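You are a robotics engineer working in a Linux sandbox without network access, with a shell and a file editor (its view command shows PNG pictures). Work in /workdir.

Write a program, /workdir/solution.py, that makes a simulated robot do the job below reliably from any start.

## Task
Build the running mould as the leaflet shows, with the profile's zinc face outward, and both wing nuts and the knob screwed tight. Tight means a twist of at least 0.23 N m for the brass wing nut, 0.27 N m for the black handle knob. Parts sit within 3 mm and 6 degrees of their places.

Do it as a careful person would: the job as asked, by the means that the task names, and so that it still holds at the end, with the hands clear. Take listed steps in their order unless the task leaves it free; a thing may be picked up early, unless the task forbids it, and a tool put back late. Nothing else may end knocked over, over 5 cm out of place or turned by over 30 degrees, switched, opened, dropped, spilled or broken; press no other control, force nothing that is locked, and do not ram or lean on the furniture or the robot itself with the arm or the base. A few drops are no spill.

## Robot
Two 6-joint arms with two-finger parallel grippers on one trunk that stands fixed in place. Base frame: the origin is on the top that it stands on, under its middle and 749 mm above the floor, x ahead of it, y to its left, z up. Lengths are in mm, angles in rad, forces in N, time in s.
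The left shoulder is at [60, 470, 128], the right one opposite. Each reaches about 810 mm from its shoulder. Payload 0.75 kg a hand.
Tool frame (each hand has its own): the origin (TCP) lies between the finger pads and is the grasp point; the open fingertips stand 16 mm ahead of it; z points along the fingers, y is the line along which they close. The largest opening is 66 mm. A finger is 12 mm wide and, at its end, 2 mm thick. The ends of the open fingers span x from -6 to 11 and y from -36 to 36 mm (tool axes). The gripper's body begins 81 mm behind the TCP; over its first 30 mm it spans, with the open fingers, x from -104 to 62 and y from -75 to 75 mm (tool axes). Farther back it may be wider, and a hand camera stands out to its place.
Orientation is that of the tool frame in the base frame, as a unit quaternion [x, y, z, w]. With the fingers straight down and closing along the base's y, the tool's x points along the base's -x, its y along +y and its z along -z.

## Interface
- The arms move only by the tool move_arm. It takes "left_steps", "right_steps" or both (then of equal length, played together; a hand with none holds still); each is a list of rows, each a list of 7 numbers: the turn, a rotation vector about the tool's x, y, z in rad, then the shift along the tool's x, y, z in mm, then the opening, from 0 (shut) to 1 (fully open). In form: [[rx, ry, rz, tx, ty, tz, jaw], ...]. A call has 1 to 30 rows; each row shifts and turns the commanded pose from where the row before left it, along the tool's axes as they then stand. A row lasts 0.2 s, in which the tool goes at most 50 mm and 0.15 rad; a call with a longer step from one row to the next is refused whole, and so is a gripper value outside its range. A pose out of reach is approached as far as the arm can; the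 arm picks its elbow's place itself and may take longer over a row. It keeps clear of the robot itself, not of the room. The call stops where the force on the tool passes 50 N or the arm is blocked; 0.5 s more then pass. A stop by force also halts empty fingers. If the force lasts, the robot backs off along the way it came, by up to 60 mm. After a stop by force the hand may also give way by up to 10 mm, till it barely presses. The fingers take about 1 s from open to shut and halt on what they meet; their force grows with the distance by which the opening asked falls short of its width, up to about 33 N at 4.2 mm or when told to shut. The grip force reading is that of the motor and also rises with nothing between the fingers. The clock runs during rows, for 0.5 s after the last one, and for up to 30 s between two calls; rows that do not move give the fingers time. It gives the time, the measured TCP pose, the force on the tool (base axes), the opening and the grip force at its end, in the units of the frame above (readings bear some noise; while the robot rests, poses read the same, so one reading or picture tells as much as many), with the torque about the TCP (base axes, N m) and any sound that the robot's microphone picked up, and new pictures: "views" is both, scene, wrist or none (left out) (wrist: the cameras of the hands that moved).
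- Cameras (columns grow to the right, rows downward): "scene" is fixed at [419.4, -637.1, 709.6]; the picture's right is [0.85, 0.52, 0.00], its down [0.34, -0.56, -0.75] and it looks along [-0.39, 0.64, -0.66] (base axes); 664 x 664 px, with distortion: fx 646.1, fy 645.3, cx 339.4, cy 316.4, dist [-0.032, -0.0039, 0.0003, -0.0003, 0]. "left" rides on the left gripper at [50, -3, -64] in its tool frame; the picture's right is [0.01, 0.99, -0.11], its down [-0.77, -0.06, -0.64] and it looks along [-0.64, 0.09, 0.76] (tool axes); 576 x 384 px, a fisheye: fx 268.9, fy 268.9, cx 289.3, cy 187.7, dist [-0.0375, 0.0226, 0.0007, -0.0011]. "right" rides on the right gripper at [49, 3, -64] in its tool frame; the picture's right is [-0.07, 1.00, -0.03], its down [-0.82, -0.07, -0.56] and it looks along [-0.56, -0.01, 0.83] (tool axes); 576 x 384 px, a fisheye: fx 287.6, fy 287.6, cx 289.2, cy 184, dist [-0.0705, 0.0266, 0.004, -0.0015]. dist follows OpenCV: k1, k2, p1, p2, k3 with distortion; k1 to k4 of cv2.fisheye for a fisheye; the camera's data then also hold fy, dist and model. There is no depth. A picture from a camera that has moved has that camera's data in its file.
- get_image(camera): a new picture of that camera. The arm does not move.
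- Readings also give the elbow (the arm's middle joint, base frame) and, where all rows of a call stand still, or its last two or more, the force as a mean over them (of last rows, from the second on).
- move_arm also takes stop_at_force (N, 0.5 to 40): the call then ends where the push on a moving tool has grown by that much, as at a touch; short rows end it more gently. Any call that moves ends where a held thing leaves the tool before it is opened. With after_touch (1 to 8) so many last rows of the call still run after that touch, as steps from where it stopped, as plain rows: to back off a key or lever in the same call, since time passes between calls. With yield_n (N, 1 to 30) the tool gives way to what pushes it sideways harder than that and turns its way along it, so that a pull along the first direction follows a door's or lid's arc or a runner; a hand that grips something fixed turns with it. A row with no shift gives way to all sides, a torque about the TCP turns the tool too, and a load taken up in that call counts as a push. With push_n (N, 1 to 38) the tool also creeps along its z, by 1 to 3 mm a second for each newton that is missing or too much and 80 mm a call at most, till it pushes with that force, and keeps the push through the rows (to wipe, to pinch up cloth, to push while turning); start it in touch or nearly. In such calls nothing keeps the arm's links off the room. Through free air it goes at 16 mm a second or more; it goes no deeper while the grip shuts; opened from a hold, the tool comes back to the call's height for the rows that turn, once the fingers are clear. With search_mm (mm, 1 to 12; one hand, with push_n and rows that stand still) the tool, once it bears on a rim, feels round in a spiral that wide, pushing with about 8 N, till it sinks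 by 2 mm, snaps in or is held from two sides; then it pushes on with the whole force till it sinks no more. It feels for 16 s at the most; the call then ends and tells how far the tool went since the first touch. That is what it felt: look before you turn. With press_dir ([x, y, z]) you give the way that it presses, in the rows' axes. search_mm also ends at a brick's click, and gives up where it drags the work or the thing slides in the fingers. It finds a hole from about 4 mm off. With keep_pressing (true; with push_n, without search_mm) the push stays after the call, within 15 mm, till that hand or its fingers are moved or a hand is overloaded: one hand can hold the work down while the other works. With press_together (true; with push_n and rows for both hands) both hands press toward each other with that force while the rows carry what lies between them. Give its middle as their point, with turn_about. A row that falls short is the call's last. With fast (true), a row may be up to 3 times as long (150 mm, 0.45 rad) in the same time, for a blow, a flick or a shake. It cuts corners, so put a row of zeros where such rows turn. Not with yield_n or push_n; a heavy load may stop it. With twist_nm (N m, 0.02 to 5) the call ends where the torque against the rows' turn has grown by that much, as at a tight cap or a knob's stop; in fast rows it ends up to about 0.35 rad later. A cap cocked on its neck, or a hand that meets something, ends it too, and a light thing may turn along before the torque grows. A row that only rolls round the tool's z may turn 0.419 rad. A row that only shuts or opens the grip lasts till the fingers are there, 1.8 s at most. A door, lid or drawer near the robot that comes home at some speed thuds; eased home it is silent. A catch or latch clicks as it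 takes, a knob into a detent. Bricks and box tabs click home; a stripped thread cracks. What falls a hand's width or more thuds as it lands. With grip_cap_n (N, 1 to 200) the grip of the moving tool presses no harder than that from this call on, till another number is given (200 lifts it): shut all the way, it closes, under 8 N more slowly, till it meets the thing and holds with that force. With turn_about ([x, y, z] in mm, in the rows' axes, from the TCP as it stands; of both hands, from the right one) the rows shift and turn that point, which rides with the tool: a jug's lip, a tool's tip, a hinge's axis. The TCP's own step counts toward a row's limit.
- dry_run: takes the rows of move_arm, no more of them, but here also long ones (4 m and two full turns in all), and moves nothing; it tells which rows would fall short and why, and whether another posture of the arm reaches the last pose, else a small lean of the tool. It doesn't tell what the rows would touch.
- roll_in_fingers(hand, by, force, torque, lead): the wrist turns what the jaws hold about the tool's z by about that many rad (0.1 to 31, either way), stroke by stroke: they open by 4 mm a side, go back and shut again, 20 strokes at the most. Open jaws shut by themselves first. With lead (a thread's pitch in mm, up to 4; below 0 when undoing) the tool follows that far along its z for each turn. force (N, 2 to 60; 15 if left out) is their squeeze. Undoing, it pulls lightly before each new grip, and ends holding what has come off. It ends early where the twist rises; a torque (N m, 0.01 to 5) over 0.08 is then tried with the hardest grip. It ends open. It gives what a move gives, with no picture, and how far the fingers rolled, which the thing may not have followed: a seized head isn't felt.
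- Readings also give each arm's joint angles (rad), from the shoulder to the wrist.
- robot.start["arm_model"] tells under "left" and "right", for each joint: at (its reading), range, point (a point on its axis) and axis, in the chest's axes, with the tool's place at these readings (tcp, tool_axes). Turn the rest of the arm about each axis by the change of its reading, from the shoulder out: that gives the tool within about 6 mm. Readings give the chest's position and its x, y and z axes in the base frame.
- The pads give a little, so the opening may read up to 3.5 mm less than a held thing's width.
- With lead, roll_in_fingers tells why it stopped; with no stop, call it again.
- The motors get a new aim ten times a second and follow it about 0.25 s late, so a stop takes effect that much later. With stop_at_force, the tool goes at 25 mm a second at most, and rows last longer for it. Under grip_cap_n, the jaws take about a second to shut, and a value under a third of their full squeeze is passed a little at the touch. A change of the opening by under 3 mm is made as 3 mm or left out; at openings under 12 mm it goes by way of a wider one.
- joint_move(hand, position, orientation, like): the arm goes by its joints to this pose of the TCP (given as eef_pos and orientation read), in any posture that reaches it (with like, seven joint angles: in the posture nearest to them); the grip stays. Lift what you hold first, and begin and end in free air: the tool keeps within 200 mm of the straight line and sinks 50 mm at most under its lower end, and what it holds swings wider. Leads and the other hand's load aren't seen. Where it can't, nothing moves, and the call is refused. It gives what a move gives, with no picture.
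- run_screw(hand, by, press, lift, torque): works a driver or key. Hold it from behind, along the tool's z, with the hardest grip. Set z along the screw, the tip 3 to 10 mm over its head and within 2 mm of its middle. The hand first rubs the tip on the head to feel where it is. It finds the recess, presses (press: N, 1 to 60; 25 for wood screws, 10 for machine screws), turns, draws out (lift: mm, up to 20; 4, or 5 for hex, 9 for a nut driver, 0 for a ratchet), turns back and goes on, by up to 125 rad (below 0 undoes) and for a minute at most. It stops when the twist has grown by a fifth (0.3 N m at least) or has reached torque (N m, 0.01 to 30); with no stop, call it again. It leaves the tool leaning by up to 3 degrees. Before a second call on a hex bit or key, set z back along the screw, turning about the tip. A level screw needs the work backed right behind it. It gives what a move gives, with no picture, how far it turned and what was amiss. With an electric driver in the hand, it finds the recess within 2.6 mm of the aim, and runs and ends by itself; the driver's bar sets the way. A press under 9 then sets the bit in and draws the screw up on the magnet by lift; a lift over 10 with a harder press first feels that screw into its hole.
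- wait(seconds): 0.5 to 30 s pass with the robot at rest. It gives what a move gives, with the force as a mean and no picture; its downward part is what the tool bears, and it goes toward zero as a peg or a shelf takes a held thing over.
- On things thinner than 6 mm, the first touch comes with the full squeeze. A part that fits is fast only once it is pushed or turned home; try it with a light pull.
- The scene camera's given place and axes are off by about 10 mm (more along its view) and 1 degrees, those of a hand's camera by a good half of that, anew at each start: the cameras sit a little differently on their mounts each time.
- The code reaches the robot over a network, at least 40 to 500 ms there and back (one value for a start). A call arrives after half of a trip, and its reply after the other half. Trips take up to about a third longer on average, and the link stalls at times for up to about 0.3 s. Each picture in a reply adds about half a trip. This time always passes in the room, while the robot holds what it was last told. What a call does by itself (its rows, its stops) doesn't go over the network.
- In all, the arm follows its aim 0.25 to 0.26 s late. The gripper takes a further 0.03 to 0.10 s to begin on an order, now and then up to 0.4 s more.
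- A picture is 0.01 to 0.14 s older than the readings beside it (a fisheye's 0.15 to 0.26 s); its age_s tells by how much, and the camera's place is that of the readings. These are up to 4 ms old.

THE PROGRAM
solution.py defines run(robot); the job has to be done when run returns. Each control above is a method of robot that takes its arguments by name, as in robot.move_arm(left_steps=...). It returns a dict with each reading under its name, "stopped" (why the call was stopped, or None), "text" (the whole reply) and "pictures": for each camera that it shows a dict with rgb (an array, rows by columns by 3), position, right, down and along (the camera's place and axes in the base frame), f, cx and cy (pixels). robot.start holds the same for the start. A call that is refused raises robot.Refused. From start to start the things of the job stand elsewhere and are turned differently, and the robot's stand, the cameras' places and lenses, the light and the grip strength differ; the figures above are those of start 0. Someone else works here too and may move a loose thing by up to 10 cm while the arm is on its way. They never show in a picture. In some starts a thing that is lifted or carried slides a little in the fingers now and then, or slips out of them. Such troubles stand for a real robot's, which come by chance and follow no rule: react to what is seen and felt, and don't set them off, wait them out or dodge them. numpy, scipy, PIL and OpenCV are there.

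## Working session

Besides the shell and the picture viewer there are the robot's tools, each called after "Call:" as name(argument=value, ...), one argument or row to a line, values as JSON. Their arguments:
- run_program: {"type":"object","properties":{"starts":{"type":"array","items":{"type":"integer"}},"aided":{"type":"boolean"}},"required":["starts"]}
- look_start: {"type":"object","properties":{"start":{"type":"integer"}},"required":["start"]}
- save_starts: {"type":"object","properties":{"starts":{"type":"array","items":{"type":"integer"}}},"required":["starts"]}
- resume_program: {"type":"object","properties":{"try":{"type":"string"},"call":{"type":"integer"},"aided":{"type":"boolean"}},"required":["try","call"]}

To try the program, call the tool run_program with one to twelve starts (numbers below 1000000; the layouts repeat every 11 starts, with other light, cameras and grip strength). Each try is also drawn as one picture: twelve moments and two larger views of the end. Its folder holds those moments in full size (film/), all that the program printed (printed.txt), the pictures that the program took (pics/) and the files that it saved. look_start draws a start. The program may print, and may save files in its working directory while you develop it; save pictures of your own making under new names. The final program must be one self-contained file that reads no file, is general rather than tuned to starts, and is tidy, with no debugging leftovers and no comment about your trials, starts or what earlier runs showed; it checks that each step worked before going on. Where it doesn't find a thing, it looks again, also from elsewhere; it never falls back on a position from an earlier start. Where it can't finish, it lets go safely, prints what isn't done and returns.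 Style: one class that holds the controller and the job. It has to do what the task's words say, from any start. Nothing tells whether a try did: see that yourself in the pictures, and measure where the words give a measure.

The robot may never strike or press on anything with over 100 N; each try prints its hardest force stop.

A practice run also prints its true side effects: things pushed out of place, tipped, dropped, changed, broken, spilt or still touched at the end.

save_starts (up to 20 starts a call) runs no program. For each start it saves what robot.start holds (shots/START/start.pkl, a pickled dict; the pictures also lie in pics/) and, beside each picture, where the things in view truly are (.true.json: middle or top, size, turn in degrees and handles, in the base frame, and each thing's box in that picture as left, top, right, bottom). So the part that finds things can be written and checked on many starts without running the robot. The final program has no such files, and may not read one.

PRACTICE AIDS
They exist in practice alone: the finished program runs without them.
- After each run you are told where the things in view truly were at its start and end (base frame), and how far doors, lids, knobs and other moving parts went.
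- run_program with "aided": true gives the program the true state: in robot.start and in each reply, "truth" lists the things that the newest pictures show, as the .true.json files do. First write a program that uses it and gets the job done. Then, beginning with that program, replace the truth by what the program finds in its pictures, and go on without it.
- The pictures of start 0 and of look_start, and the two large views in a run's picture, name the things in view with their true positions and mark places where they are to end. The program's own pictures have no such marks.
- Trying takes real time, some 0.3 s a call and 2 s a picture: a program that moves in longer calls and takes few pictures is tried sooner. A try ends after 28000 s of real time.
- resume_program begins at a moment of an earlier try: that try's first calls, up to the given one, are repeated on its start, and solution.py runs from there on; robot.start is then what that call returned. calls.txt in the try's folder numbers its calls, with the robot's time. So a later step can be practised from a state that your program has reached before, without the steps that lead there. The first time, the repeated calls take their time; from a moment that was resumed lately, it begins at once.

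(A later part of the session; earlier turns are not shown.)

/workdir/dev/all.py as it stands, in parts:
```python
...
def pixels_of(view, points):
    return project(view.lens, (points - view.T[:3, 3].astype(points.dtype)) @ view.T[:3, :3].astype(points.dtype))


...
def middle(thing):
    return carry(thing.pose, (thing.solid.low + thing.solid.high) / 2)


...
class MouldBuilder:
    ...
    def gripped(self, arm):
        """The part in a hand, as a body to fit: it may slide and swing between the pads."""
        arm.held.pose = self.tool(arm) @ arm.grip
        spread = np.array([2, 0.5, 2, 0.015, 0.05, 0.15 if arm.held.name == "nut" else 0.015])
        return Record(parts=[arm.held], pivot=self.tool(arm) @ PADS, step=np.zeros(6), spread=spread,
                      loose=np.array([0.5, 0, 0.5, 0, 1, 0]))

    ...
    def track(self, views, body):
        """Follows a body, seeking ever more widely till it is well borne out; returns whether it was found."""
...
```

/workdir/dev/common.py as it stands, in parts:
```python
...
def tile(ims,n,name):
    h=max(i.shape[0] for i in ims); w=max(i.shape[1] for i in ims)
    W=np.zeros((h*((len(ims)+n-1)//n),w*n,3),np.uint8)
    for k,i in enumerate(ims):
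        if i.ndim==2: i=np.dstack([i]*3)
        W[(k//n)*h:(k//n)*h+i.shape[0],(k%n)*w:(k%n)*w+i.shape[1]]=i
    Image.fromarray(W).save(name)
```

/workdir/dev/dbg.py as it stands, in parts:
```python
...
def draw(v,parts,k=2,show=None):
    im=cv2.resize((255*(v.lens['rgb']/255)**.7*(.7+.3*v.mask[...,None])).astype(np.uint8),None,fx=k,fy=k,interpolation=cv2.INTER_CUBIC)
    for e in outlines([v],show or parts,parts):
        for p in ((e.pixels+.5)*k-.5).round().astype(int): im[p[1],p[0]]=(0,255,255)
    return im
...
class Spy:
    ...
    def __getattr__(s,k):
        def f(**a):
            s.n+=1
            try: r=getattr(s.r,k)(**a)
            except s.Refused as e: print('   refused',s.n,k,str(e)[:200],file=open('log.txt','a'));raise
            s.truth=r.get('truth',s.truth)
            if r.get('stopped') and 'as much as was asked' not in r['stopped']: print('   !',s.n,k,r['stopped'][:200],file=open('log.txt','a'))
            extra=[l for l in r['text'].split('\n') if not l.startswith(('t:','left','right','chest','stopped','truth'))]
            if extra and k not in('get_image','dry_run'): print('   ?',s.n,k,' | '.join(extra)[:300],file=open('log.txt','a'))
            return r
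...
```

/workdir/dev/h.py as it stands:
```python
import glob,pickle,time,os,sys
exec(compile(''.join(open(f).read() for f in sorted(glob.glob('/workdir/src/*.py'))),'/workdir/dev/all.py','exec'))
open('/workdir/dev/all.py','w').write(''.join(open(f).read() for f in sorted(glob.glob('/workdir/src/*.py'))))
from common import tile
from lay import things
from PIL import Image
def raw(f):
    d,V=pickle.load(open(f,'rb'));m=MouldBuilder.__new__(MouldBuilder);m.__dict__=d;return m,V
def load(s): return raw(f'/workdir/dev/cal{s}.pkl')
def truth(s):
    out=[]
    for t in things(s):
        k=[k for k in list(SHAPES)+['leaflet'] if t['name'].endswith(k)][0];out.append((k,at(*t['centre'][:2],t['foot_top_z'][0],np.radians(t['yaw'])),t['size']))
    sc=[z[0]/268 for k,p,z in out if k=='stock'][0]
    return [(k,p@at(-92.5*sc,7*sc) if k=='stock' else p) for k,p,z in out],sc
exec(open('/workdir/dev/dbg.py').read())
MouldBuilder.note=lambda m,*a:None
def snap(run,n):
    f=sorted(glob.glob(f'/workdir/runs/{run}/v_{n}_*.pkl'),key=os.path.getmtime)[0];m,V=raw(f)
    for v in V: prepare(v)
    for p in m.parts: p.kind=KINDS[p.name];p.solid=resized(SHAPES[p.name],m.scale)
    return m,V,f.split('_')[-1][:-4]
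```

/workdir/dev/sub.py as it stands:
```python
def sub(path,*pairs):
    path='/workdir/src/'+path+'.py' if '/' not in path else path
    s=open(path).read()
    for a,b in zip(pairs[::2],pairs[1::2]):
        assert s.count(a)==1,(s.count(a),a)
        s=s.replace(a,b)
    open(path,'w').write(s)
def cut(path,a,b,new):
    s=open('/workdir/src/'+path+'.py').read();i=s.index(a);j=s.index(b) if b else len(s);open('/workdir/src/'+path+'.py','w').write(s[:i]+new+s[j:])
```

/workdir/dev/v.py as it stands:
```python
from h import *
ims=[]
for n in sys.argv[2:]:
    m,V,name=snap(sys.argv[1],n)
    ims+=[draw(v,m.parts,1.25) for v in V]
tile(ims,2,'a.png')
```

Call:
run_program(
  starts=[22,23,24,25,26,27,28,29,30,31,32],
  aided=true,
)

```text
start 22: the program ran to its end; ended at 1475 s after 1245 calls; force stops 0; side effects: none; picture: runs/029_start22/film.png
truly, at the start (base frame, mm): slotted beech slipper middle [87.0, -123.0, 54.0], turned 97.0 degrees; notched pine stock middle [-130.0, 235.0, 54.0], turned 95.0 degrees; zinc profile plate middle [94.0, 183.0, 51.0], turned -91.0 degrees; red-headed locking pin middle [92.0, 68.0, 34.0], turned 139.0 degrees; dark wooden brace middle [77.0, -234.0, -3.0], turned -155.0 degrees; dark wooden brace middle [-25.0, -332.0, -3.0], turned -179.0 degrees; brass wing nut middle [145.0, 43.0, 1.0], turned 103.0 degrees; brass wing nut middle [235.0, 116.0, 1.0], turned 95.0 degrees; black handle knob middle [168.0, 293.0, 20.0], turned 81.0 degrees; slotted wooden block middle [93.0, 168.0, 3.0], turned 89.0 degrees
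truly, at the end (base frame, mm): slotted beech slipper middle [195.0, -59.0, 54.0], turned 67.0 degrees; notched pine stock middle [237.0, 28.0, 54.0], turned 69.0 degrees; zinc profile plate middle [252.0, 54.0, 51.0], turned 69.0 degrees; red-headed locking pin middle [195.0, -59.0, 58.0], turned -152.0 degrees; dark wooden brace middle [269.0, 4.0, 86.0], turned 97.0 degrees; dark wooden brace middle [183.0, 40.0, 99.0], turned 41.0 degrees; brass wing nut middle [145.0, 43.0, 1.0], turned 103.0 degrees; brass wing nut middle [281.0, -95.0, 103.0], turned -125.0 degrees; black handle knob middle [168.0, 293.0, 20.0], turned 81.0 degrees
Mishap: the brace isn't where it should be.
Mishap: no hand can move a part that has to be moved.
Mishap: no hand can move a part that has to be moved.
Mishap: no hand can move a part that has to be moved.
Mishap: no hand can move a part that has to be moved.
Mishap: no hand can move a part that has to be moved.
Mishap: no hand can move a part that has to be moved.
Mishap: no hand can move a part that has to be moved.
Mishap: no hand can move a part that has to be moved.
Not done: high wing nut, knob.

start 23: the program ran to its end; ended at 2375 s after 1243 calls; force stops 0; side effects: none; picture: runs/029_start23/film.png
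truly, at the start (base frame, mm): slotted beech slipper middle [15.0, -126.0, 52.0], turned 92.0 degrees; notched pine stock middle [-11.0, 195.0, 53.0], turned 84.0 degrees; zinc profile plate middle [118.0, 172.0, 49.0], turned -91.0 degrees; red-headed locking pin middle [116.0, 65.0, 34.0], turned -92.0 degrees; dark wooden brace middle [31.0, -229.0, 0.0], turned 169.0 degrees; dark wooden brace middle [-10.0, -311.0, 0.0], turned -164.0 degrees; brass wing nut middle [188.0, -3.0, 3.0], turned 103.0 degrees; brass wing nut middle [236.0, 223.0, 3.0], turned 90.0 degrees; black handle knob middle [183.0, 315.0, 21.0], turned 42.0 degrees; slotted wooden block middle [118.0, 157.0, 6.0], turned 89.0 degrees
truly, at the end (base frame, mm): slotted beech slipper middle [187.0, -74.0, 52.0], turned 58.0 degrees; notched pine stock middle [242.0, -4.0, 53.0], turned 56.0 degrees; zinc profile plate middle [261.0, 17.0, 49.0], turned 56.0 degrees; red-headed locking pin middle [187.0, -74.0, 56.0], turned -40.0 degrees; dark wooden brace middle [267.0, -30.0, 82.0], turned -95.0 degrees; dark wooden brace middle [195.0, 15.0, 94.0], turned -152.0 degrees; brass wing nut middle [115.0, -29.0, 109.0], turned -64.0 degrees; brass wing nut middle [259.0, -119.0, 97.0], turned -11.0 degrees; black handle knob middle [275.0, 59.0, 126.0], turned -33.0 degrees
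Mishap: the nut isn't where it should be.
The running mould is built and screwed tight.

start 24: the program ran to its end; ended at 1707 s after 1192 calls; force stops 0; side effects: none; picture: runs/029_start24/film.png
truly, at the start (base frame, mm): slotted beech slipper middle [142.0, 180.0, 58.0], turned -88.0 degrees; notched pine stock middle [241.0, -266.0, 58.0], turned -127.0 degrees; zinc profile plate middle [138.0, -150.0, 55.0], turned 86.0 degrees; red-headed locking pin middle [146.0, -40.0, 39.0], turned -16.0 degrees; dark wooden brace middle [167.0, 275.0, 3.0], turned -5.0 degrees; dark wooden brace middle [198.0, 329.0, 3.0], turned -11.0 degrees; brass wing nut middle [53.0, -82.0, 7.0], turned -100.0 degrees; brass wing nut middle [-18.0, -173.0, 7.0], turned -55.0 degrees; black handle knob middle [9.0, -292.0, 25.0], turned -83.0 degrees; leaflet middle [482.0, -18.0, 125.0], turned -98.0 degrees; slotted wooden block middle [139.0, -135.0, 10.0], turned -94.0 degrees
truly, at the end (base frame, mm): slotted beech slipper middle [221.0, 65.0, 58.0], turned -69.0 degrees; notched pine stock middle [247.0, -25.0, 58.0], turned -70.0 degrees; zinc profile plate middle [252.0, -53.0, 55.0], turned -70.0 degrees; red-headed locking pin middle [221.0, 65.0, 62.0], turned -86.0 degrees; dark wooden brace middle [209.0, -30.0, 89.0], turned -42.0 degrees; dark wooden brace middle [291.0, 3.0, 101.0], turned 83.0 degrees; brass wing nut middle [303.0, 97.0, 117.0], turned -152.0 degrees; brass wing nut middle [138.0, 32.0, 105.0], turned 1.0 degrees; black handle knob middle [279.0, -91.0, 135.0], turned 65.0 degrees
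The running mould is built and screwed tight.

start 25: the program ran to its end; ended at 2869 s after 1611 calls; force stops 0; side effects: horse profile was dropped, not set down; picture: runs/029_start25/film.png
truly, at the start (base frame, mm): slotted beech slipper middle [112.0, -106.0, 56.0], turned 81.0 degrees; notched pine stock middle [-120.0, 204.0, 57.0], turned 87.0 degrees; zinc profile plate middle [109.0, 236.0, 53.0], turned -84.0 degrees; red-headed locking pin middle [120.0, 129.0, 38.0], turned -104.0 degrees; dark wooden brace middle [136.0, -224.0, 3.0], turned -180.0 degrees; dark wooden brace middle [173.0, -287.0, 3.0], turned -169.0 degrees; brass wing nut middle [193.0, 87.0, 7.0], turned 86.0 degrees; brass wing nut middle [234.0, 170.0, 7.0], turned 65.0 degrees; black handle knob middle [173.0, 357.0, 25.0], turned 136.0 degrees; slotted wooden block middle [110.0, 222.0, 9.0], turned 96.0 degrees
truly, at the end (base frame, mm): slotted beech slipper middle [243.0, -33.0, 56.0], turned 150.0 degrees; notched pine stock middle [169.0, 18.0, 57.0], turned 150.0 degrees; zinc profile plate middle [140.0, 243.0, 21.0], turned -134.0 degrees; red-headed locking pin middle [244.0, -33.0, 60.0], turned 137.0 degrees; dark wooden brace middle [136.0, -224.0, 3.0], turned -180.0 degrees; dark wooden brace middle [173.0, -287.0, 3.0], turned -169.0 degrees; brass wing nut middle [193.0, 87.0, 7.0], turned 86.0 degrees; brass wing nut middle [234.0, 170.0, 7.0], turned 65.0 degrees; black handle knob middle [173.0, 357.0, 25.0], turned 136.0 degrees
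Mishap: the stock doesn't show over the mould.
Mishap: the left arm was stopped on its way.
Mishap: the plate is nowhere to be seen.
Mishap: the plate is nowhere to be seen.
Mishap: the plate is nowhere to be seen.
Mishap: the plate is nowhere to be seen.
Mishap: the plate is nowhere to be seen.
Mishap: the plate is nowhere to be seen.
Mishap: the plate is nowhere to be seen.
Not done: profile plate, low brace, high brace, low wing nut, high wing nut, knob.

start 26: the program ran to its end; ended at 2044 s after 1215 calls; force stops 0; side effects: none; picture: runs/029_start26/film.png
truly, at the start (base frame, mm): slotted beech slipper middle [168.0, 153.0, 54.0], turned -107.0 degrees; notched pine stock middle [142.0, -213.0, 54.0], turned 107.0 degrees; zinc profile plate middle [224.0, -156.0, 51.0], turned -68.0 degrees; red-headed locking pin middle [263.0, -252.0, 36.0], turned 147.0 degrees; dark wooden brace middle [158.0, 271.0, 3.0], turned 12.0 degrees; dark wooden brace middle [149.0, 342.0, 3.0], turned 11.0 degrees; brass wing nut middle [10.0, -106.0, 6.0], turned -115.0 degrees; brass wing nut middle [-3.0, -208.0, 6.0], turned -81.0 degrees; black handle knob middle [38.0, -285.0, 23.0], turned -61.0 degrees; leaflet middle [453.0, 197.0, 128.0], turned -98.0 degrees; slotted wooden block middle [229.0, -169.0, 9.0], turned 112.0 degrees
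truly, at the end (base frame, mm): slotted beech slipper middle [285.0, -12.0, 54.0], turned 170.0 degrees; notched pine stock middle [200.0, 9.0, 54.0], turned 170.0 degrees; zinc profile plate middle [176.0, 18.0, 51.0], turned 170.0 degrees; red-headed locking pin middle [285.0, -13.0, 58.0], turned -13.0 degrees; dark wooden brace middle [216.0, 42.0, 83.0], turned 18.0 degrees; dark wooden brace middle [201.0, -41.0, 94.0], turned 142.0 degrees; brass wing nut middle [299.0, 70.0, 98.0], turned -32.0 degrees; brass wing nut middle [271.0, -94.0, 109.0], turned 95.0 degrees; black handle knob middle [131.0, 14.0, 126.0], turned -157.0 degrees; leaflet middle [453.0, 197.0, 128.0], turned -98.0 degrees
The running mould is built and screwed tight.

start 27: the program ran to its end; ended at 2287 s after 1184 calls; force stops 0; side effects: none; picture: runs/029_start27/film.png
truly, at the start (base frame, mm): slotted beech slipper middle [97.0, -110.0, 52.0], turned 81.0 degrees; notched pine stock middle [-41.0, 232.0, 52.0], turned 113.0 degrees; zinc profile plate middle [54.0, 195.0, 49.0], turned -80.0 degrees; red-headed locking pin middle [71.0, 94.0, 34.0], turned -55.0 degrees; dark wooden brace middle [145.0, -205.0, 1.0], turned -174.0 degrees; dark wooden brace middle [-42.0, -332.0, 1.0], turned 166.0 degrees; brass wing nut middle [90.0, 45.0, 5.0], turned 44.0 degrees; brass wing nut middle [254.0, 150.0, 5.0], turned 95.0 degrees; black handle knob middle [115.0, 212.0, 21.0], turned 73.0 degrees; slotted wooden block middle [57.0, 181.0, 7.0], turned 100.0 degrees
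truly, at the end (base frame, mm): slotted beech slipper middle [241.0, -34.0, 52.0], turned -162.0 degrees; notched pine stock middle [157.0, -56.0, 52.0], turned -161.0 degrees; zinc profile plate middle [131.0, -59.0, 49.0], turned -161.0 degrees; red-headed locking pin middle [241.0, -34.0, 55.0], turned 113.0 degrees; dark wooden brace middle [155.0, -19.0, 81.0], turned -133.0 degrees; dark wooden brace middle [182.0, -97.0, 92.0], turned 171.0 degrees; brass wing nut middle [267.0, -112.0, 106.0], turned 127.0 degrees; brass wing nut middle [216.0, 44.0, 95.0], turned -171.0 degrees; black handle knob middle [95.0, -84.0, 123.0], turned 11.0 degrees
The running mould is built and screwed tight.

start 28: the program ran to its end; ended at 896 s after 1700 calls; force stops 0; side effects: none; picture: runs/029_start28/film.png
truly, at the start (base frame, mm): slotted beech slipper middle [53.0, -131.0, 57.0], turned 110.0 degrees; notched pine stock middle [-66.0, 218.0, 57.0], turned 115.0 degrees; zinc profile plate middle [81.0, 233.0, 54.0], turned -98.0 degrees; red-headed locking pin middle [66.0, 120.0, 37.0], turned 62.0 degrees; dark wooden brace middle [51.0, -254.0, 1.0], turned -179.0 degrees; dark wooden brace middle [-3.0, -334.0, 1.0], turned -179.0 degrees; brass wing nut middle [214.0, 46.0, 5.0], turned 91.0 degrees; brass wing nut middle [192.0, 183.0, 5.0], turned 71.0 degrees; black handle knob middle [239.0, 321.0, 23.0], turned 120.0 degrees; slotted wooden block middle [79.0, 218.0, 7.0], turned 82.0 degrees
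truly, at the end (base frame, mm): slotted beech slipper middle [184.0, 12.0, 57.0], turned -132.0 degrees; notched pine stock middle [115.0, -54.0, 57.0], turned -132.0 degrees; zinc profile plate middle [92.0, -73.0, 54.0], turned -131.0 degrees; red-headed locking pin middle [184.0, 12.0, 61.0], turned -70.0 degrees; dark wooden brace middle [94.0, -21.0, 89.0], turned -104.0 degrees; dark wooden brace middle [-3.0, -334.0, 1.0], turned -179.0 degrees; brass wing nut middle [195.0, 98.0, 5.0], turned -103.0 degrees; brass wing nut middle [192.0, 183.0, 5.0], turned 71.0 degrees; black handle knob middle [239.0, 321.0, 23.0], turned 120.0 degrees
Mishap: no hand can move a part that has to be moved.
Mishap: no hand can move a part that has to be moved.
Mishap: no hand can move a part that has to be moved.
Mishap: no hand can move a part that has to be moved.
Mishap: no hand can move a part that has to be moved.
Mishap: no hand can move a part that has to be moved.
Mishap: no hand can move a part that has to be moved.
Mishap: no hand can move a part that has to be moved.
Not done: high brace, low wing nut, high wing nut, knob.

start 29: the program ran to its end; ended at 1938 s after 1642 calls; force stops 0; side effects: none; picture: runs/029_start29/film.png
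truly, at the start (base frame, mm): slotted beech slipper middle [55.0, -169.0, 55.0], turned 79.0 degrees; notched pine stock middle [-29.0, 215.0, 55.0], turned 115.0 degrees; zinc profile plate middle [97.0, 247.0, 52.0], turned -86.0 degrees; red-headed locking pin middle [105.0, 137.0, 36.0], turned 16.0 degrees; dark wooden brace middle [173.0, -238.0, 1.0], turned -178.0 degrees; dark wooden brace middle [42.0, -347.0, 1.0], turned -170.0 degrees; brass wing nut middle [208.0, 123.0, 4.0], turned 100.0 degrees; brass wing nut middle [244.0, 166.0, 4.0], turned 130.0 degrees; black handle knob middle [187.0, 300.0, 22.0], turned 95.0 degrees; slotted wooden block middle [98.0, 232.0, 7.0], turned 94.0 degrees
truly, at the end (base frame, mm): slotted beech slipper middle [232.0, -27.0, 55.0], turned 150.0 degrees; notched pine stock middle [155.0, 23.0, 55.0], turned 151.0 degrees; zinc profile plate middle [133.0, 41.0, 52.0], turned 151.0 degrees; red-headed locking pin middle [232.0, -28.0, 59.0], turned 166.0 degrees; dark wooden brace middle [181.0, 50.0, 86.0], turned -1.0 degrees; dark wooden brace middle [139.0, -26.0, 98.0], turned -58.0 degrees; brass wing nut middle [189.0, -104.0, 114.0], turned -11.0 degrees; brass wing nut middle [276.0, 49.0, 101.0], turned 5.0 degrees; black handle knob middle [88.0, 53.0, 132.0], turned 26.0 degrees
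Mishap: the left arm can't reach its work.
The running mould is built and screwed tight.

start 30: the program ran to its end; ended at 2524 s after 1811 calls; force stops 1, the hardest at 50 N; side effects: none; picture: runs/029_start30/film.png
truly, at the start (base frame, mm): slotted beech slipper middle [99.0, -156.0, 54.0], turned 94.0 degrees; notched pine stock middle [-124.0, 128.0, 55.0], turned 93.0 degrees; zinc profile plate middle [58.0, 217.0, 52.0], turned -66.0 degrees; red-headed locking pin middle [101.0, 120.0, 36.0], turned 1.0 degrees; dark wooden brace middle [95.0, -257.0, 2.0], turned -178.0 degrees; dark wooden brace middle [89.0, -332.0, 2.0], turned 179.0 degrees; brass wing nut middle [154.0, 80.0, 6.0], turned 99.0 degrees; brass wing nut middle [205.0, 173.0, 6.0], turned 72.0 degrees; black handle knob middle [72.0, 337.0, 23.0], turned 68.0 degrees; slotted wooden block middle [64.0, 204.0, 8.0], turned 114.0 degrees
truly, at the end (base frame, mm): slotted beech slipper middle [181.0, -72.0, 54.0], turned 68.0 degrees; notched pine stock middle [222.0, 8.0, 55.0], turned 67.0 degrees; zinc profile plate middle [237.0, 31.0, 52.0], turned 67.0 degrees; red-headed locking pin middle [181.0, -71.0, 58.0], turned -83.0 degrees; dark wooden brace middle [251.0, -14.0, 84.0], turned 96.0 degrees; dark wooden brace middle [173.0, 17.0, 96.0], turned 39.0 degrees; brass wing nut middle [260.0, -103.0, 99.0], turned -24.0 degrees; black handle knob middle [243.0, 75.0, 128.0], turned 22.0 degrees
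Mishap: the right hand doesn't get to its place.
Mishap: the right arm was stopped.
Mishap: the right arm was stopped on its way.
Mishap: the part has slipped out of the fingers.
Mishap: the knob doesn't go in.
The running mould is built and screwed tight.

start 31: the program ran to its end; ended at 3908 s after 1999 calls; force stops 0; side effects: none; picture: runs/029_start31/film.png
truly, at the start (base frame, mm): slotted beech slipper middle [38.0, -144.0, 58.0], turned 103.0 degrees; notched pine stock middle [-65.0, 192.0, 59.0], turned 94.0 degrees; zinc profile plate middle [52.0, 234.0, 55.0], turned -110.0 degrees; red-headed locking pin middle [15.0, 132.0, 40.0], turned -169.0 degrees; dark wooden brace middle [94.0, -247.0, 5.0], turned -168.0 degrees; dark wooden brace middle [104.0, -304.0, 5.0], turned -177.0 degrees; brass wing nut middle [185.0, 125.0, 8.0], turned 75.0 degrees; brass wing nut middle [207.0, 219.0, 8.0], turned 127.0 degrees; black handle knob middle [161.0, 377.0, 26.0], turned 91.0 degrees; slotted wooden block middle [47.0, 220.0, 11.0], turned 70.0 degrees
truly, at the end (base frame, mm): slotted beech slipper middle [182.0, 27.0, 58.0], turned -132.0 degrees; notched pine stock middle [118.0, -37.0, 59.0], turned -131.0 degrees; zinc profile plate middle [96.0, -54.0, 56.0], turned -131.0 degrees; red-headed locking pin middle [182.0, 28.0, 62.0], turned 61.0 degrees; dark wooden brace middle [162.0, -63.0, 101.0], turned 21.0 degrees; dark wooden brace middle [96.0, -6.0, 89.0], turned -103.0 degrees; brass wing nut middle [247.0, -31.0, 116.0], turned 84.0 degrees; brass wing nut middle [117.0, 85.0, 104.0], turned -157.0 degrees; black handle knob middle [111.0, -54.0, 109.0], turned 107.0 degrees
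Mishap: the knob doesn't show over the mould.
Mishap: the knob is nowhere to be seen.
Mishap: the knob is nowhere to be seen.
Mishap: the knob is nowhere to be seen.
Mishap: the knob is nowhere to be seen.
Mishap: the knob is nowhere to be seen.
Mishap: the knob is nowhere to be seen.
Mishap: the knob is nowhere to be seen.
Not done: knob.

start 32: the program ran to its end; ended at 2072 s after 1182 calls; force stops 0; side effects: none; picture: runs/029_start32/film.png
truly, at the start (base frame, mm): slotted beech slipper middle [190.0, 134.0, 59.0], turned -88.0 degrees; notched pine stock middle [210.0, -280.0, 60.0], turned -71.0 degrees; zinc profile plate middle [299.0, -130.0, 56.0], turned 96.0 degrees; red-headed locking pin middle [287.0, -21.0, 41.0], turned -84.0 degrees; dark wooden brace middle [75.0, 245.0, 6.0], turned 11.0 degrees; dark wooden brace middle [234.0, 351.0, 6.0], turned 15.0 degrees; brass wing nut middle [106.0, -183.0, 9.0], turned -116.0 degrees; brass wing nut middle [67.0, -98.0, 9.0], turned -103.0 degrees; black handle knob middle [113.0, -295.0, 27.0], turned -41.0 degrees; slotted wooden block middle [298.0, -115.0, 12.0], turned -84.0 degrees; leaflet middle [445.0, 41.0, 129.0], turned -78.0 degrees
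truly, at the end (base frame, mm): slotted beech slipper middle [213.0, 45.0, 59.0], turned -80.0 degrees; notched pine stock middle [222.0, -47.0, 60.0], turned -80.0 degrees; zinc profile plate middle [221.0, -75.0, 56.0], turned -80.0 degrees; red-headed locking pin middle [214.0, 46.0, 64.0], turned -163.0 degrees; dark wooden brace middle [270.0, -28.0, 102.0], turned 71.0 degrees; dark wooden brace middle [184.0, -45.0, 90.0], turned 127.0 degrees; brass wing nut middle [126.0, 30.0, 106.0], turned -152.0 degrees; brass wing nut middle [300.0, 60.0, 118.0], turned -121.0 degrees; black handle knob middle [241.0, -117.0, 136.0], turned -47.0 degrees
The running mould is built and screwed tight.
```

```bash
cd /workdir
for s in 25 31; do echo == $s; grep -B14 -m2 MISHAP runs/029_start$s/log.txt | grep -v "settle" | cut -c1-170; done
```

```text
== 25
  240 follow stock 1 0.33 [-0.5 -1.0 2.2 -1.8 -1.6 0.3]
  240 follow stock 1 0.27 [-1.4 0.7 2.7 0.7 -22.7 0.3]
  240 follow stock 1 0.44 [-1.7 0.6 -0.3 1.5 -19.1 0.5]
  240 follow stock 1 0.34 [-1.5 0.5 12.6 0.9 -4.9 0.5]
  240 follow stock 1 0.37 [-1.7 0.1 10.2 -1.4 -6.1 1.3]
  240 take stock None left tilt 0.00 0.00
  247 watcher True [79.4 -104.8 100.6]
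  249 TRUE stock [179.0, 12.0, 132.0] yaw 150.00 tilt 21
  251 follow stock 2 0.13 [-1.6 0.5 1.8 1.3 -6.0 -1.0]
  251 follow stock 2 0.12 [0.4 -0.3 4.2 0.6 -3.5 -0.2]
  251 follow stock 2 0.13 [0.4 0.5 9.0 -0.4 3.2 -1.5]
  251 follow stock 2 0.34 [1.3 0.7 8.9 0.9 16.0 -0.7]
  251 follow stock 2 0.14 [-5.2 0.2 -0.9 0.3 -26.0 -0.4]
  251 MISHAP the stock doesn't show over the mould
--
  553 lower [109.6 242.0 31.6] [-0.2 -1.3 4.0]
  554 lower [109.2 243.2 26.1] [0.3 -1.5 4.5]
  555 lower [109.3 242.6 21.3] [-0.2 -2.2 3.7]
  556 lower [109.1 242.8 16.3] [-0.6 -1.2 3.8]
  557 lower [109.4 242.8 11.3] [-0.8 -1.3 3.4]
  558 lower [109.2 242.7 6.5] [-0.9 -1.6 4.0]
  559 lower [109.3 243.0 1.6] [1.4 -1.5 3.4]
  560 lower [109.1 242.3 0.1] [-0.2 -1.7 3.0]
  561 grip 3.80 4.90 33.20
  564 TRUE plate [110.0, 236.0, 85.0] yaw -84.00 tilt 1
  564 follow plate 1 0.61 [-1.2 0.2 -2.6 -0.1 -4.5 1.3]
  564 take plate None left tilt 0.00 0.03
   ! 565 move_arm stopped in row 12 (left hand): the held thing left the tool; the commanded pose is now the measured one
  565 MISHAP the left arm was stopped on its way
== 31
  1058 follow slipper 2 0.89 [-0.1 -0.2 0.3 -0.0 -0.0 0.0]
  1058 off [-1.1 -1.8 13.7] [-0.3 30.8 -1.7]
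  1061 TRUE knob [77.0, -93.0, 163.0] yaw -161.00 tilt 7
  1063 follow knob 2 0.73 [0.8 0.1 -0.1 0.4 2.4 0.0]
  1063 follow slipper 2 0.88 [0.2 -0.2 0.4 -0.0 -0.0 0.0]
  1063 off [0.7 -1.3 29.9] [-43.2 52.5 -2.6]
  1067 TRUE knob [78.0, -95.0, 151.0] yaw -160.00 tilt 10
  1069 follow knob 2 0.70 [-0.6 -0.4 -0.3 0.4 -1.1 0.0]
  1069 follow slipper 2 0.82 [-0.4 0.1 0.6 -0.0 -0.0 -0.0]
  1069 off [-1.4 1.4 17.1] [13.8 -20.7 5.3]
  1079 MISHAP the knob doesn't show over the mould
  1079 == checkpoint mishap t 1986.50 cpu 143
  1093 TRUE knob [111.0, -54.0, 109.0] yaw 107.00 tilt 123
  1105 follow slipper 4 0.93 [0.1 0.3 0.3 0.0 0.0 -0.0]
  1105 relocated slipper [182.2 28.8 -0.7 -131.3]
  1125 follow knob 4 0.18 [1.8 3.3 0.1 -0.0 0.0 0.0]
  1125 follow knob 4 0.20 [-1.3 -0.4 0.0 0.0 0.0 0.0]
  1125 follow knob 4 0.22 [0.2 0.3 -0.1 -0.0 -0.0 0.0]
  1125 follow knob 4 0.09 [1.3 1.3 -0.3 -0.0 0.0 0.0]
  1125 follow knob 4 0.21 [-0.5 -0.8 -0.2 0.0 -0.0 -0.0]
  1125 follow knob 4 0.16 [-2.5 -3.0 -0.3 0.0 -0.0 0.0]
  1125 follow knob 4 0.00 [0.0 0.0 0.0 0.0 0.0 0.0]
  1125 find knob False [-156.2 -197.9 -1.0 0.0]
  1213 find knob False [-167.7 -269.0 -1.1 -0.0]
  1213 MISHAP the knob is nowhere to be seen
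```

```bash
cd /workdir; awk '$1>=1000 && $1<=1080 || $2>=1000 && $2<=1080' runs/029_start31/log.txt | grep -v "follow slipper" | sed -E 's/(settle \[[^]]*\] \[[^]]*\]).*\]/\1/;' | cut -c1-130 | tail -52
```

```text
  1002 lower [162.4 375.1 30.2] [1.0 -1.5 3.3]
  1003 lower [162.3 375.2 25.9] [1.4 -2.0 3.8]
  1004 lower [162.3 374.9 20.3] [1.0 -1.0 3.8]
  1005 lower [161.8 375.4 15.9] [0.6 -0.3 3.2]
  1006 lower [162.1 375.1 11.3] [1.4 -2.2 4.8]
  1007 lower [161.9 374.9 5.9] [1.9 -0.7 3.0]
  1008 lower [162.1 375.0 0.6] [0.8 -0.9 2.8]
  1009 grip 34.60 37.57 32.90
  1012 TRUE knob [162.0, 378.0, 71.0] yaw 91.00 tilt 0
  1012 follow knob 1 1.01 [0.6 0.3 -0.7 -0.1 -0.9 -0.1]
  1012 take knob None left tilt 20.00 0.52
  1016 settle [1.7 0.1] [2.0 -3.5 -1.1 1.8] 1897.10
  1018 settle [0.4 -0.5] [0.6 -2.5 1.5 1.4] 1899.70
  1021 watcher True [-17.6 -116.7 109.1]
  1023 TRUE knob [77.0, -96.0, 163.0] yaw -160.00 tilt 5
  1025 follow knob 2 0.51 [-0.7 -0.2 -5.4 -0.5 -2.0 -0.1]
  1025 follow knob 2 0.66 [1.7 -0.4 -6.6 -0.3 5.5 -0.0]
  1025 follow knob 2 0.66 [1.9 -0.3 -6.6 -0.1 5.9 0.1]
  1025 follow knob 2 0.52 [1.0 -0.5 -6.9 -0.6 -2.5 -0.2]
  1025 follow knob 2 0.66 [1.9 -0.3 -6.5 -0.2 5.4 -0.0]
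  1025 off [1.9 1.2 30.1] [-67.0 68.9 0.1]
  1027 settle [1.0 -0.5] [1.2 -1.2 0.6 -0.6] 1920.20
  1029 settle [-0.6 0.7] [-0.9 -0.2 -1.2 -0.3] 1922.80
  1031 settle [-0.2 -0.2] [0.6 -2.8 4.2 -0.8] 1925.30
  1033 TRUE knob [76.0, -96.0, 151.0] yaw -160.00 tilt 4
  1035 follow knob 2 0.71 [0.5 0.4 0.2 0.0 1.7 -0.0]
  1035 off [1.8 0.4 17.6] [-28.0 28.8 -1.0]
  1037 settle [0.4 -0.4] [0.7 -2.4 -2.0 -2.8] 1933.20
  1039 settle [-0.3 -0.2] [-0.1 3.1 0.9 -0.9] 1935.60
  1043 follow knob 2 0.72 [0.5 -0.1 0.5 -0.4 1.6 -0.0]
  1043 off [0.7 -0.5 15.7] [-3.3 19.3 -2.7]
  1045 settle [-0.7 0.0] [0.1 2.8 2.2 0.1] 1943.50
  1047 settle [0.0 0.5] [0.0 1.0 1.4 0.4] 1945.90
  1051 follow knob 2 0.69 [-0.1 -0.1 -0.3 -0.2 -0.0 -0.0]
  1051 off [-0.3 0.2 17.4] [-1.6 11.6 0.0]
  1052 lower [81.1 -92.4 9.4] [0.9 -12.8 9.9]
  1053 lower [81.2 -93.2 9.1] [-0.3 -11.5 11.8]
  1056 TRUE knob [77.0, -93.0, 147.0] yaw -160.00 tilt 7
  1058 follow knob 2 0.71 [0.4 -0.1 0.5 -0.1 1.9 0.0]
  1058 off [-1.1 -1.8 13.7] [-0.3 30.8 -1.7]
  1061 TRUE knob [77.0, -93.0, 163.0] yaw -161.00 tilt 7
  1063 follow knob 2 0.73 [0.8 0.1 -0.1 0.4 2.4 0.0]
  1063 off [0.7 -1.3 29.9] [-43.2 52.5 -2.6]
  1065 settle [0.4 -0.0] [-0.5 1.0 2.0 2.9] 1969.90
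  1067 TRUE knob [78.0, -95.0, 151.0] yaw -160.00 tilt 10
  1069 follow knob 2 0.70 [-0.6 -0.4 -0.3 0.4 -1.1 0.0]
  1069 off [-1.4 1.4 17.1] [13.8 -20.7 5.3]
  1071 settle [0.9 0.1] [0.1 -3.1 4.6 -1.1] 1977.70
  1073 settle [-0.8 -0.2] [-0.5 -3.1 -4.3 1.5] 1980.20
  1075 settle [-0.1 -0.4] [-0.4 0.6 1.8 0.7] 1982.70
  1079 MISHAP the knob doesn't show over the mould
  1079 == checkpoint mishap t 1986.50 cpu 143
```

```bash
cd /workdir && grep -B7 MISHAP runs/029_start30/log.txt | sed -E 's/(settle \[[^]]*\] \[[^]]*\]).*\]/\1/;' | cut -c1-170
```

```text
  295 settle [4.6 3.9] [16.5 39.2 -14.1 -0.9] 277.90
  297 settle [4.5 3.9] [16.5 39.2 -14.1 -0.9] 279.80
  299 settle [4.5 3.9] [16.5 39.2 -14.1 -0.9] 281.60
  301 settle [4.5 3.9] [16.5 39.2 -14.1 -0.9] 283.40
  303 settle [4.0 3.5] [16.4 39.2 -14.2 -0.8] 285.30
  305 settle [4.0 3.5] [16.4 39.2 -14.2 -2.8] 287.10
  307 settle [3.8 3.3] [16.4 37.0 -15.9 -4.8] 289.00
  307 MISHAP the right hand doesn't get to its place
--
  316 follow slipper 1 0.30 [-0.8 -0.1 0.2 -0.1 -0.0 0.4]
  316 follow slipper 1 0.30 [-0.8 -0.1 0.2 -0.2 -0.1 0.5]
  316 follow slipper 1 0.30 [-0.8 -0.1 0.2 -0.2 -0.1 0.5]
  316 follow slipper 1 0.30 [-0.8 -0.1 0.2 -0.1 -0.1 0.5]
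  316 follow slipper 1 0.30 [-0.8 -0.1 0.2 -0.1 -0.1 0.5]
   ! 318 joint_move stopped (right hand): the force on the tool passed its limit at 50 N (the readings are from after the stop); the commanded pose is now the measured on
   ? 318 joint_move stops so far: 1, the hardest at 50 N
  318 MISHAP the right arm was stopped
--
   ? 319 joint_move stops so far: 1, the hardest at 50 N
   ? 320 joint_move stops so far: 1, the hardest at 50 N
   ? 321 move_arm stops so far: 1, the hardest at 50 N
   ? 322 move_arm stops so far: 1, the hardest at 50 N
   ? 323 joint_move stops so far: 1, the hardest at 50 N
   ! 324 move_arm stopped in row 6 (right hand): the held thing left the tool; the commanded pose is now the measured one
   ? 324 move_arm stops so far: 1, the hardest at 50 N
  324 MISHAP the right arm was stopped on its way
--
  602 lower [59.4 221.9 3.0] [0.0 -0.6 3.4]
   ? 603 joint_move stops so far: 1, the hardest at 50 N
  603 lower [59.3 222.0 -0.4] [0.6 -0.2 3.0]
   ? 604 move_arm stops so far: 1, the hardest at 50 N
  604 grip 3.80 4.82 33.00
   ! 605 move_arm stopped in row 7 (left hand): the held thing left the tool; the commanded pose is now the measured one
   ? 605 move_arm stops so far: 1, the hardest at 50 N
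  605 MISHAP the part has slipped out of the fingers
--
   ? 1506 wait stops so far: 1, the hardest at 50 N
  1507 TRUE knob [241.0, 77.0, 140.0] yaw 129.00 tilt 6
   ? 1508 wait stops so far: 1, the hardest at 50 N
  1509 follow knob 2 0.76 [0.1 0.0 -0.3 0.3 -0.3 0.1]
  1509 follow slipper 2 0.99 [0.2 0.0 -0.8 0.1 0.0 -0.0]
  1509 off [-0.2 -0.6 11.9] [-4.1 -0.4 -2.0]
   ? 1510 move_arm stops so far: 1, the hardest at 50 N
  1510 MISHAP the knob doesn't go in
```

```bash
cd /workdir/dev && python3 - <<'EOF'
from sub import *
sub('./dbg.py',"'stopped','truth'))","'stopped','truth','stops so far'))")
EOF
cat z.py; ls ../runs/029_start31 | grep "^v_10" | tr '\n' ' '; python3 v.py 029_start31 1012 1025 1069 1079
```

```text
from h import *
ims=[]
for n in sys.argv[3:]:
    m,V,name=snap(sys.argv[1],n)
    P=[a.held for a in m.arms if a.held] or [p for p in m.parts if p.name==sys.argv[2]][:1]
    for a in m.arms:
        if a.held: m.follow(V,m.gripped(a))
    for v in V:
        c=pixels_of(v,P[0].pose[:3,3][None])[0];k=5
        im=np.pad(draw(v,m.parts,k),((175,175),(175,175),(0,0)));x,y=((c+.5)*k).astype(int).clip(0,(576*k,384*k));ims.append(im[y:y+350,x:x+350])
tile(ims,4,'a.png')
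v_1012_knob.pkl v_1025_knob.pkl v_1035_knob.pkl v_1043_knob.pkl v_1051_knob.pkl v_1058_knob.pkl v_1063_knob.pkl v_1069_knob.pkl Traceback (most recent call last):
  File "/workdir/dev/v.py", line 4, in <module>
    m,V,name=snap(sys.argv[1],n)
             ~~~~^^^^^^^^^^^^^^^
  File "/workdir/dev/h.py", line 19, in snap
    f=sorted(glob.glob(f'/workdir/runs/{run}/v_{n}_*.pkl'),key=os.path.getmtime)[0];m,V=raw(f)
      ~~~~~~~~~~~~~~~~~~~~~~~~~~~~~~~~~~~~~~~~~~~~~~~~~~~~~~~~~~~~~~~~~~~~~~~~~~^^^
IndexError: list index out of range
```

View /workdir/dev/a.png

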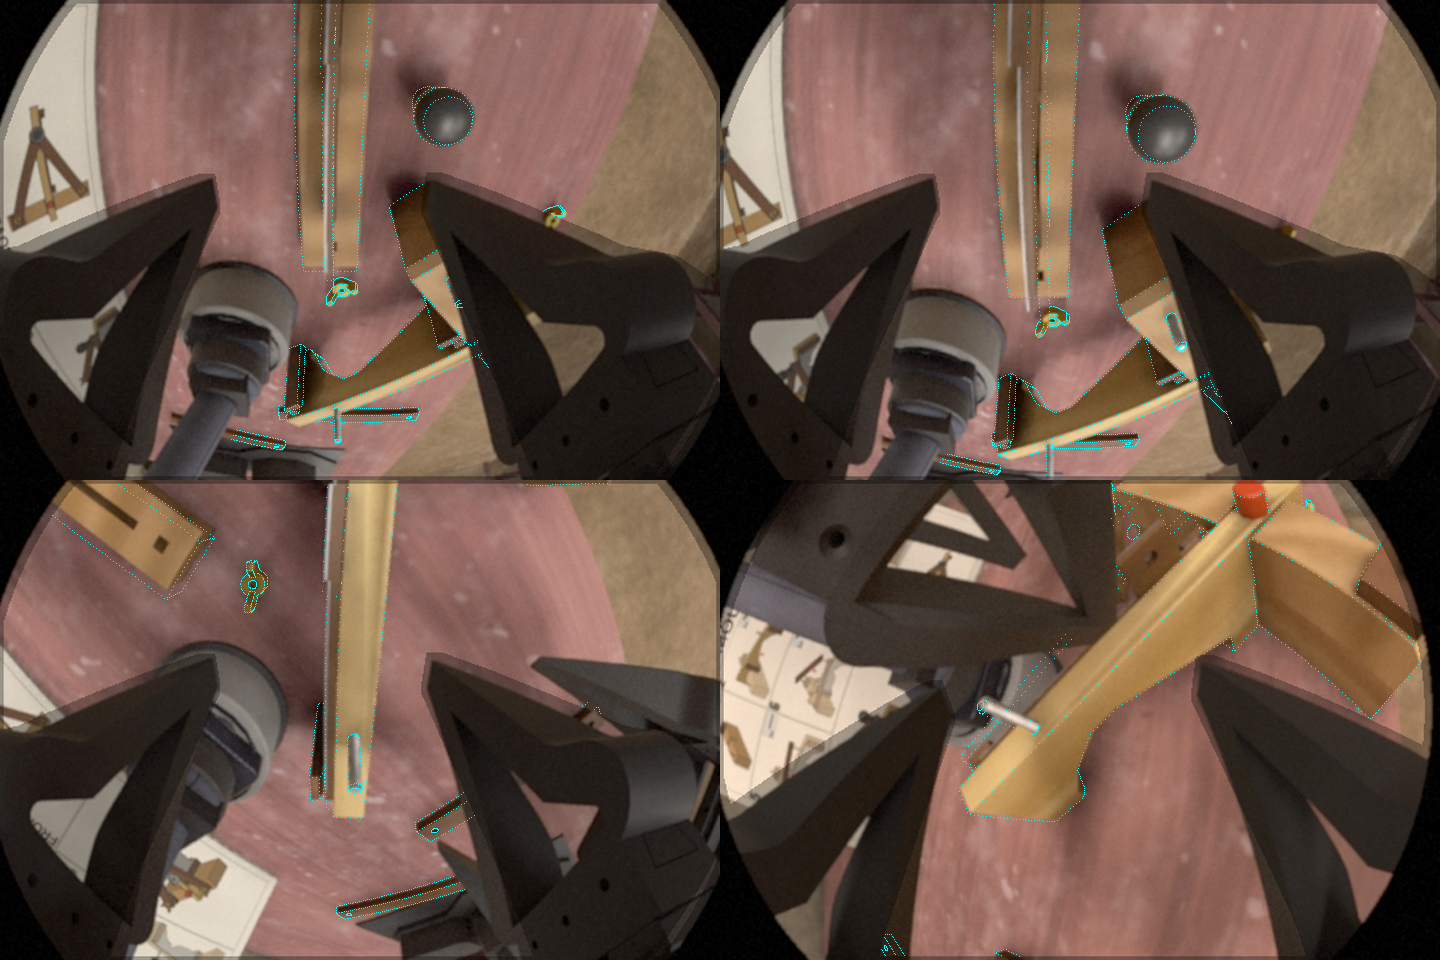

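```bash
cd /workdir/dev && cat > z.py <<'EOF'
from h import *
ims=[];k=int(os.environ.get('K',3))
for n in sys.argv[3:]:
    m,V,name=snap(sys.argv[1],n)
    P=[a.held for a in m.arms if a.held] or [p for p in m.parts if p.name==sys.argv[2]][:1]
    for a in m.arms:
        if a.held: m.track(V,m.gripped(a))
    for v in V:
        c=pixels_of(v,middle(P[0])[None])[0]
        im=np.pad(draw(v,m.parts,k),((175,175),(175,175),(0,0)));x,y=((c+.5)*k).astype(int).clip(0,(576*k,384*k));ims.append(im[y:y+350,x:x+350])
tile(ims,4,'a.png')
EOF
K=2 python3 z.py 029_start31 knob 1012 1025 1058 1069
```

```text
(no output)
```

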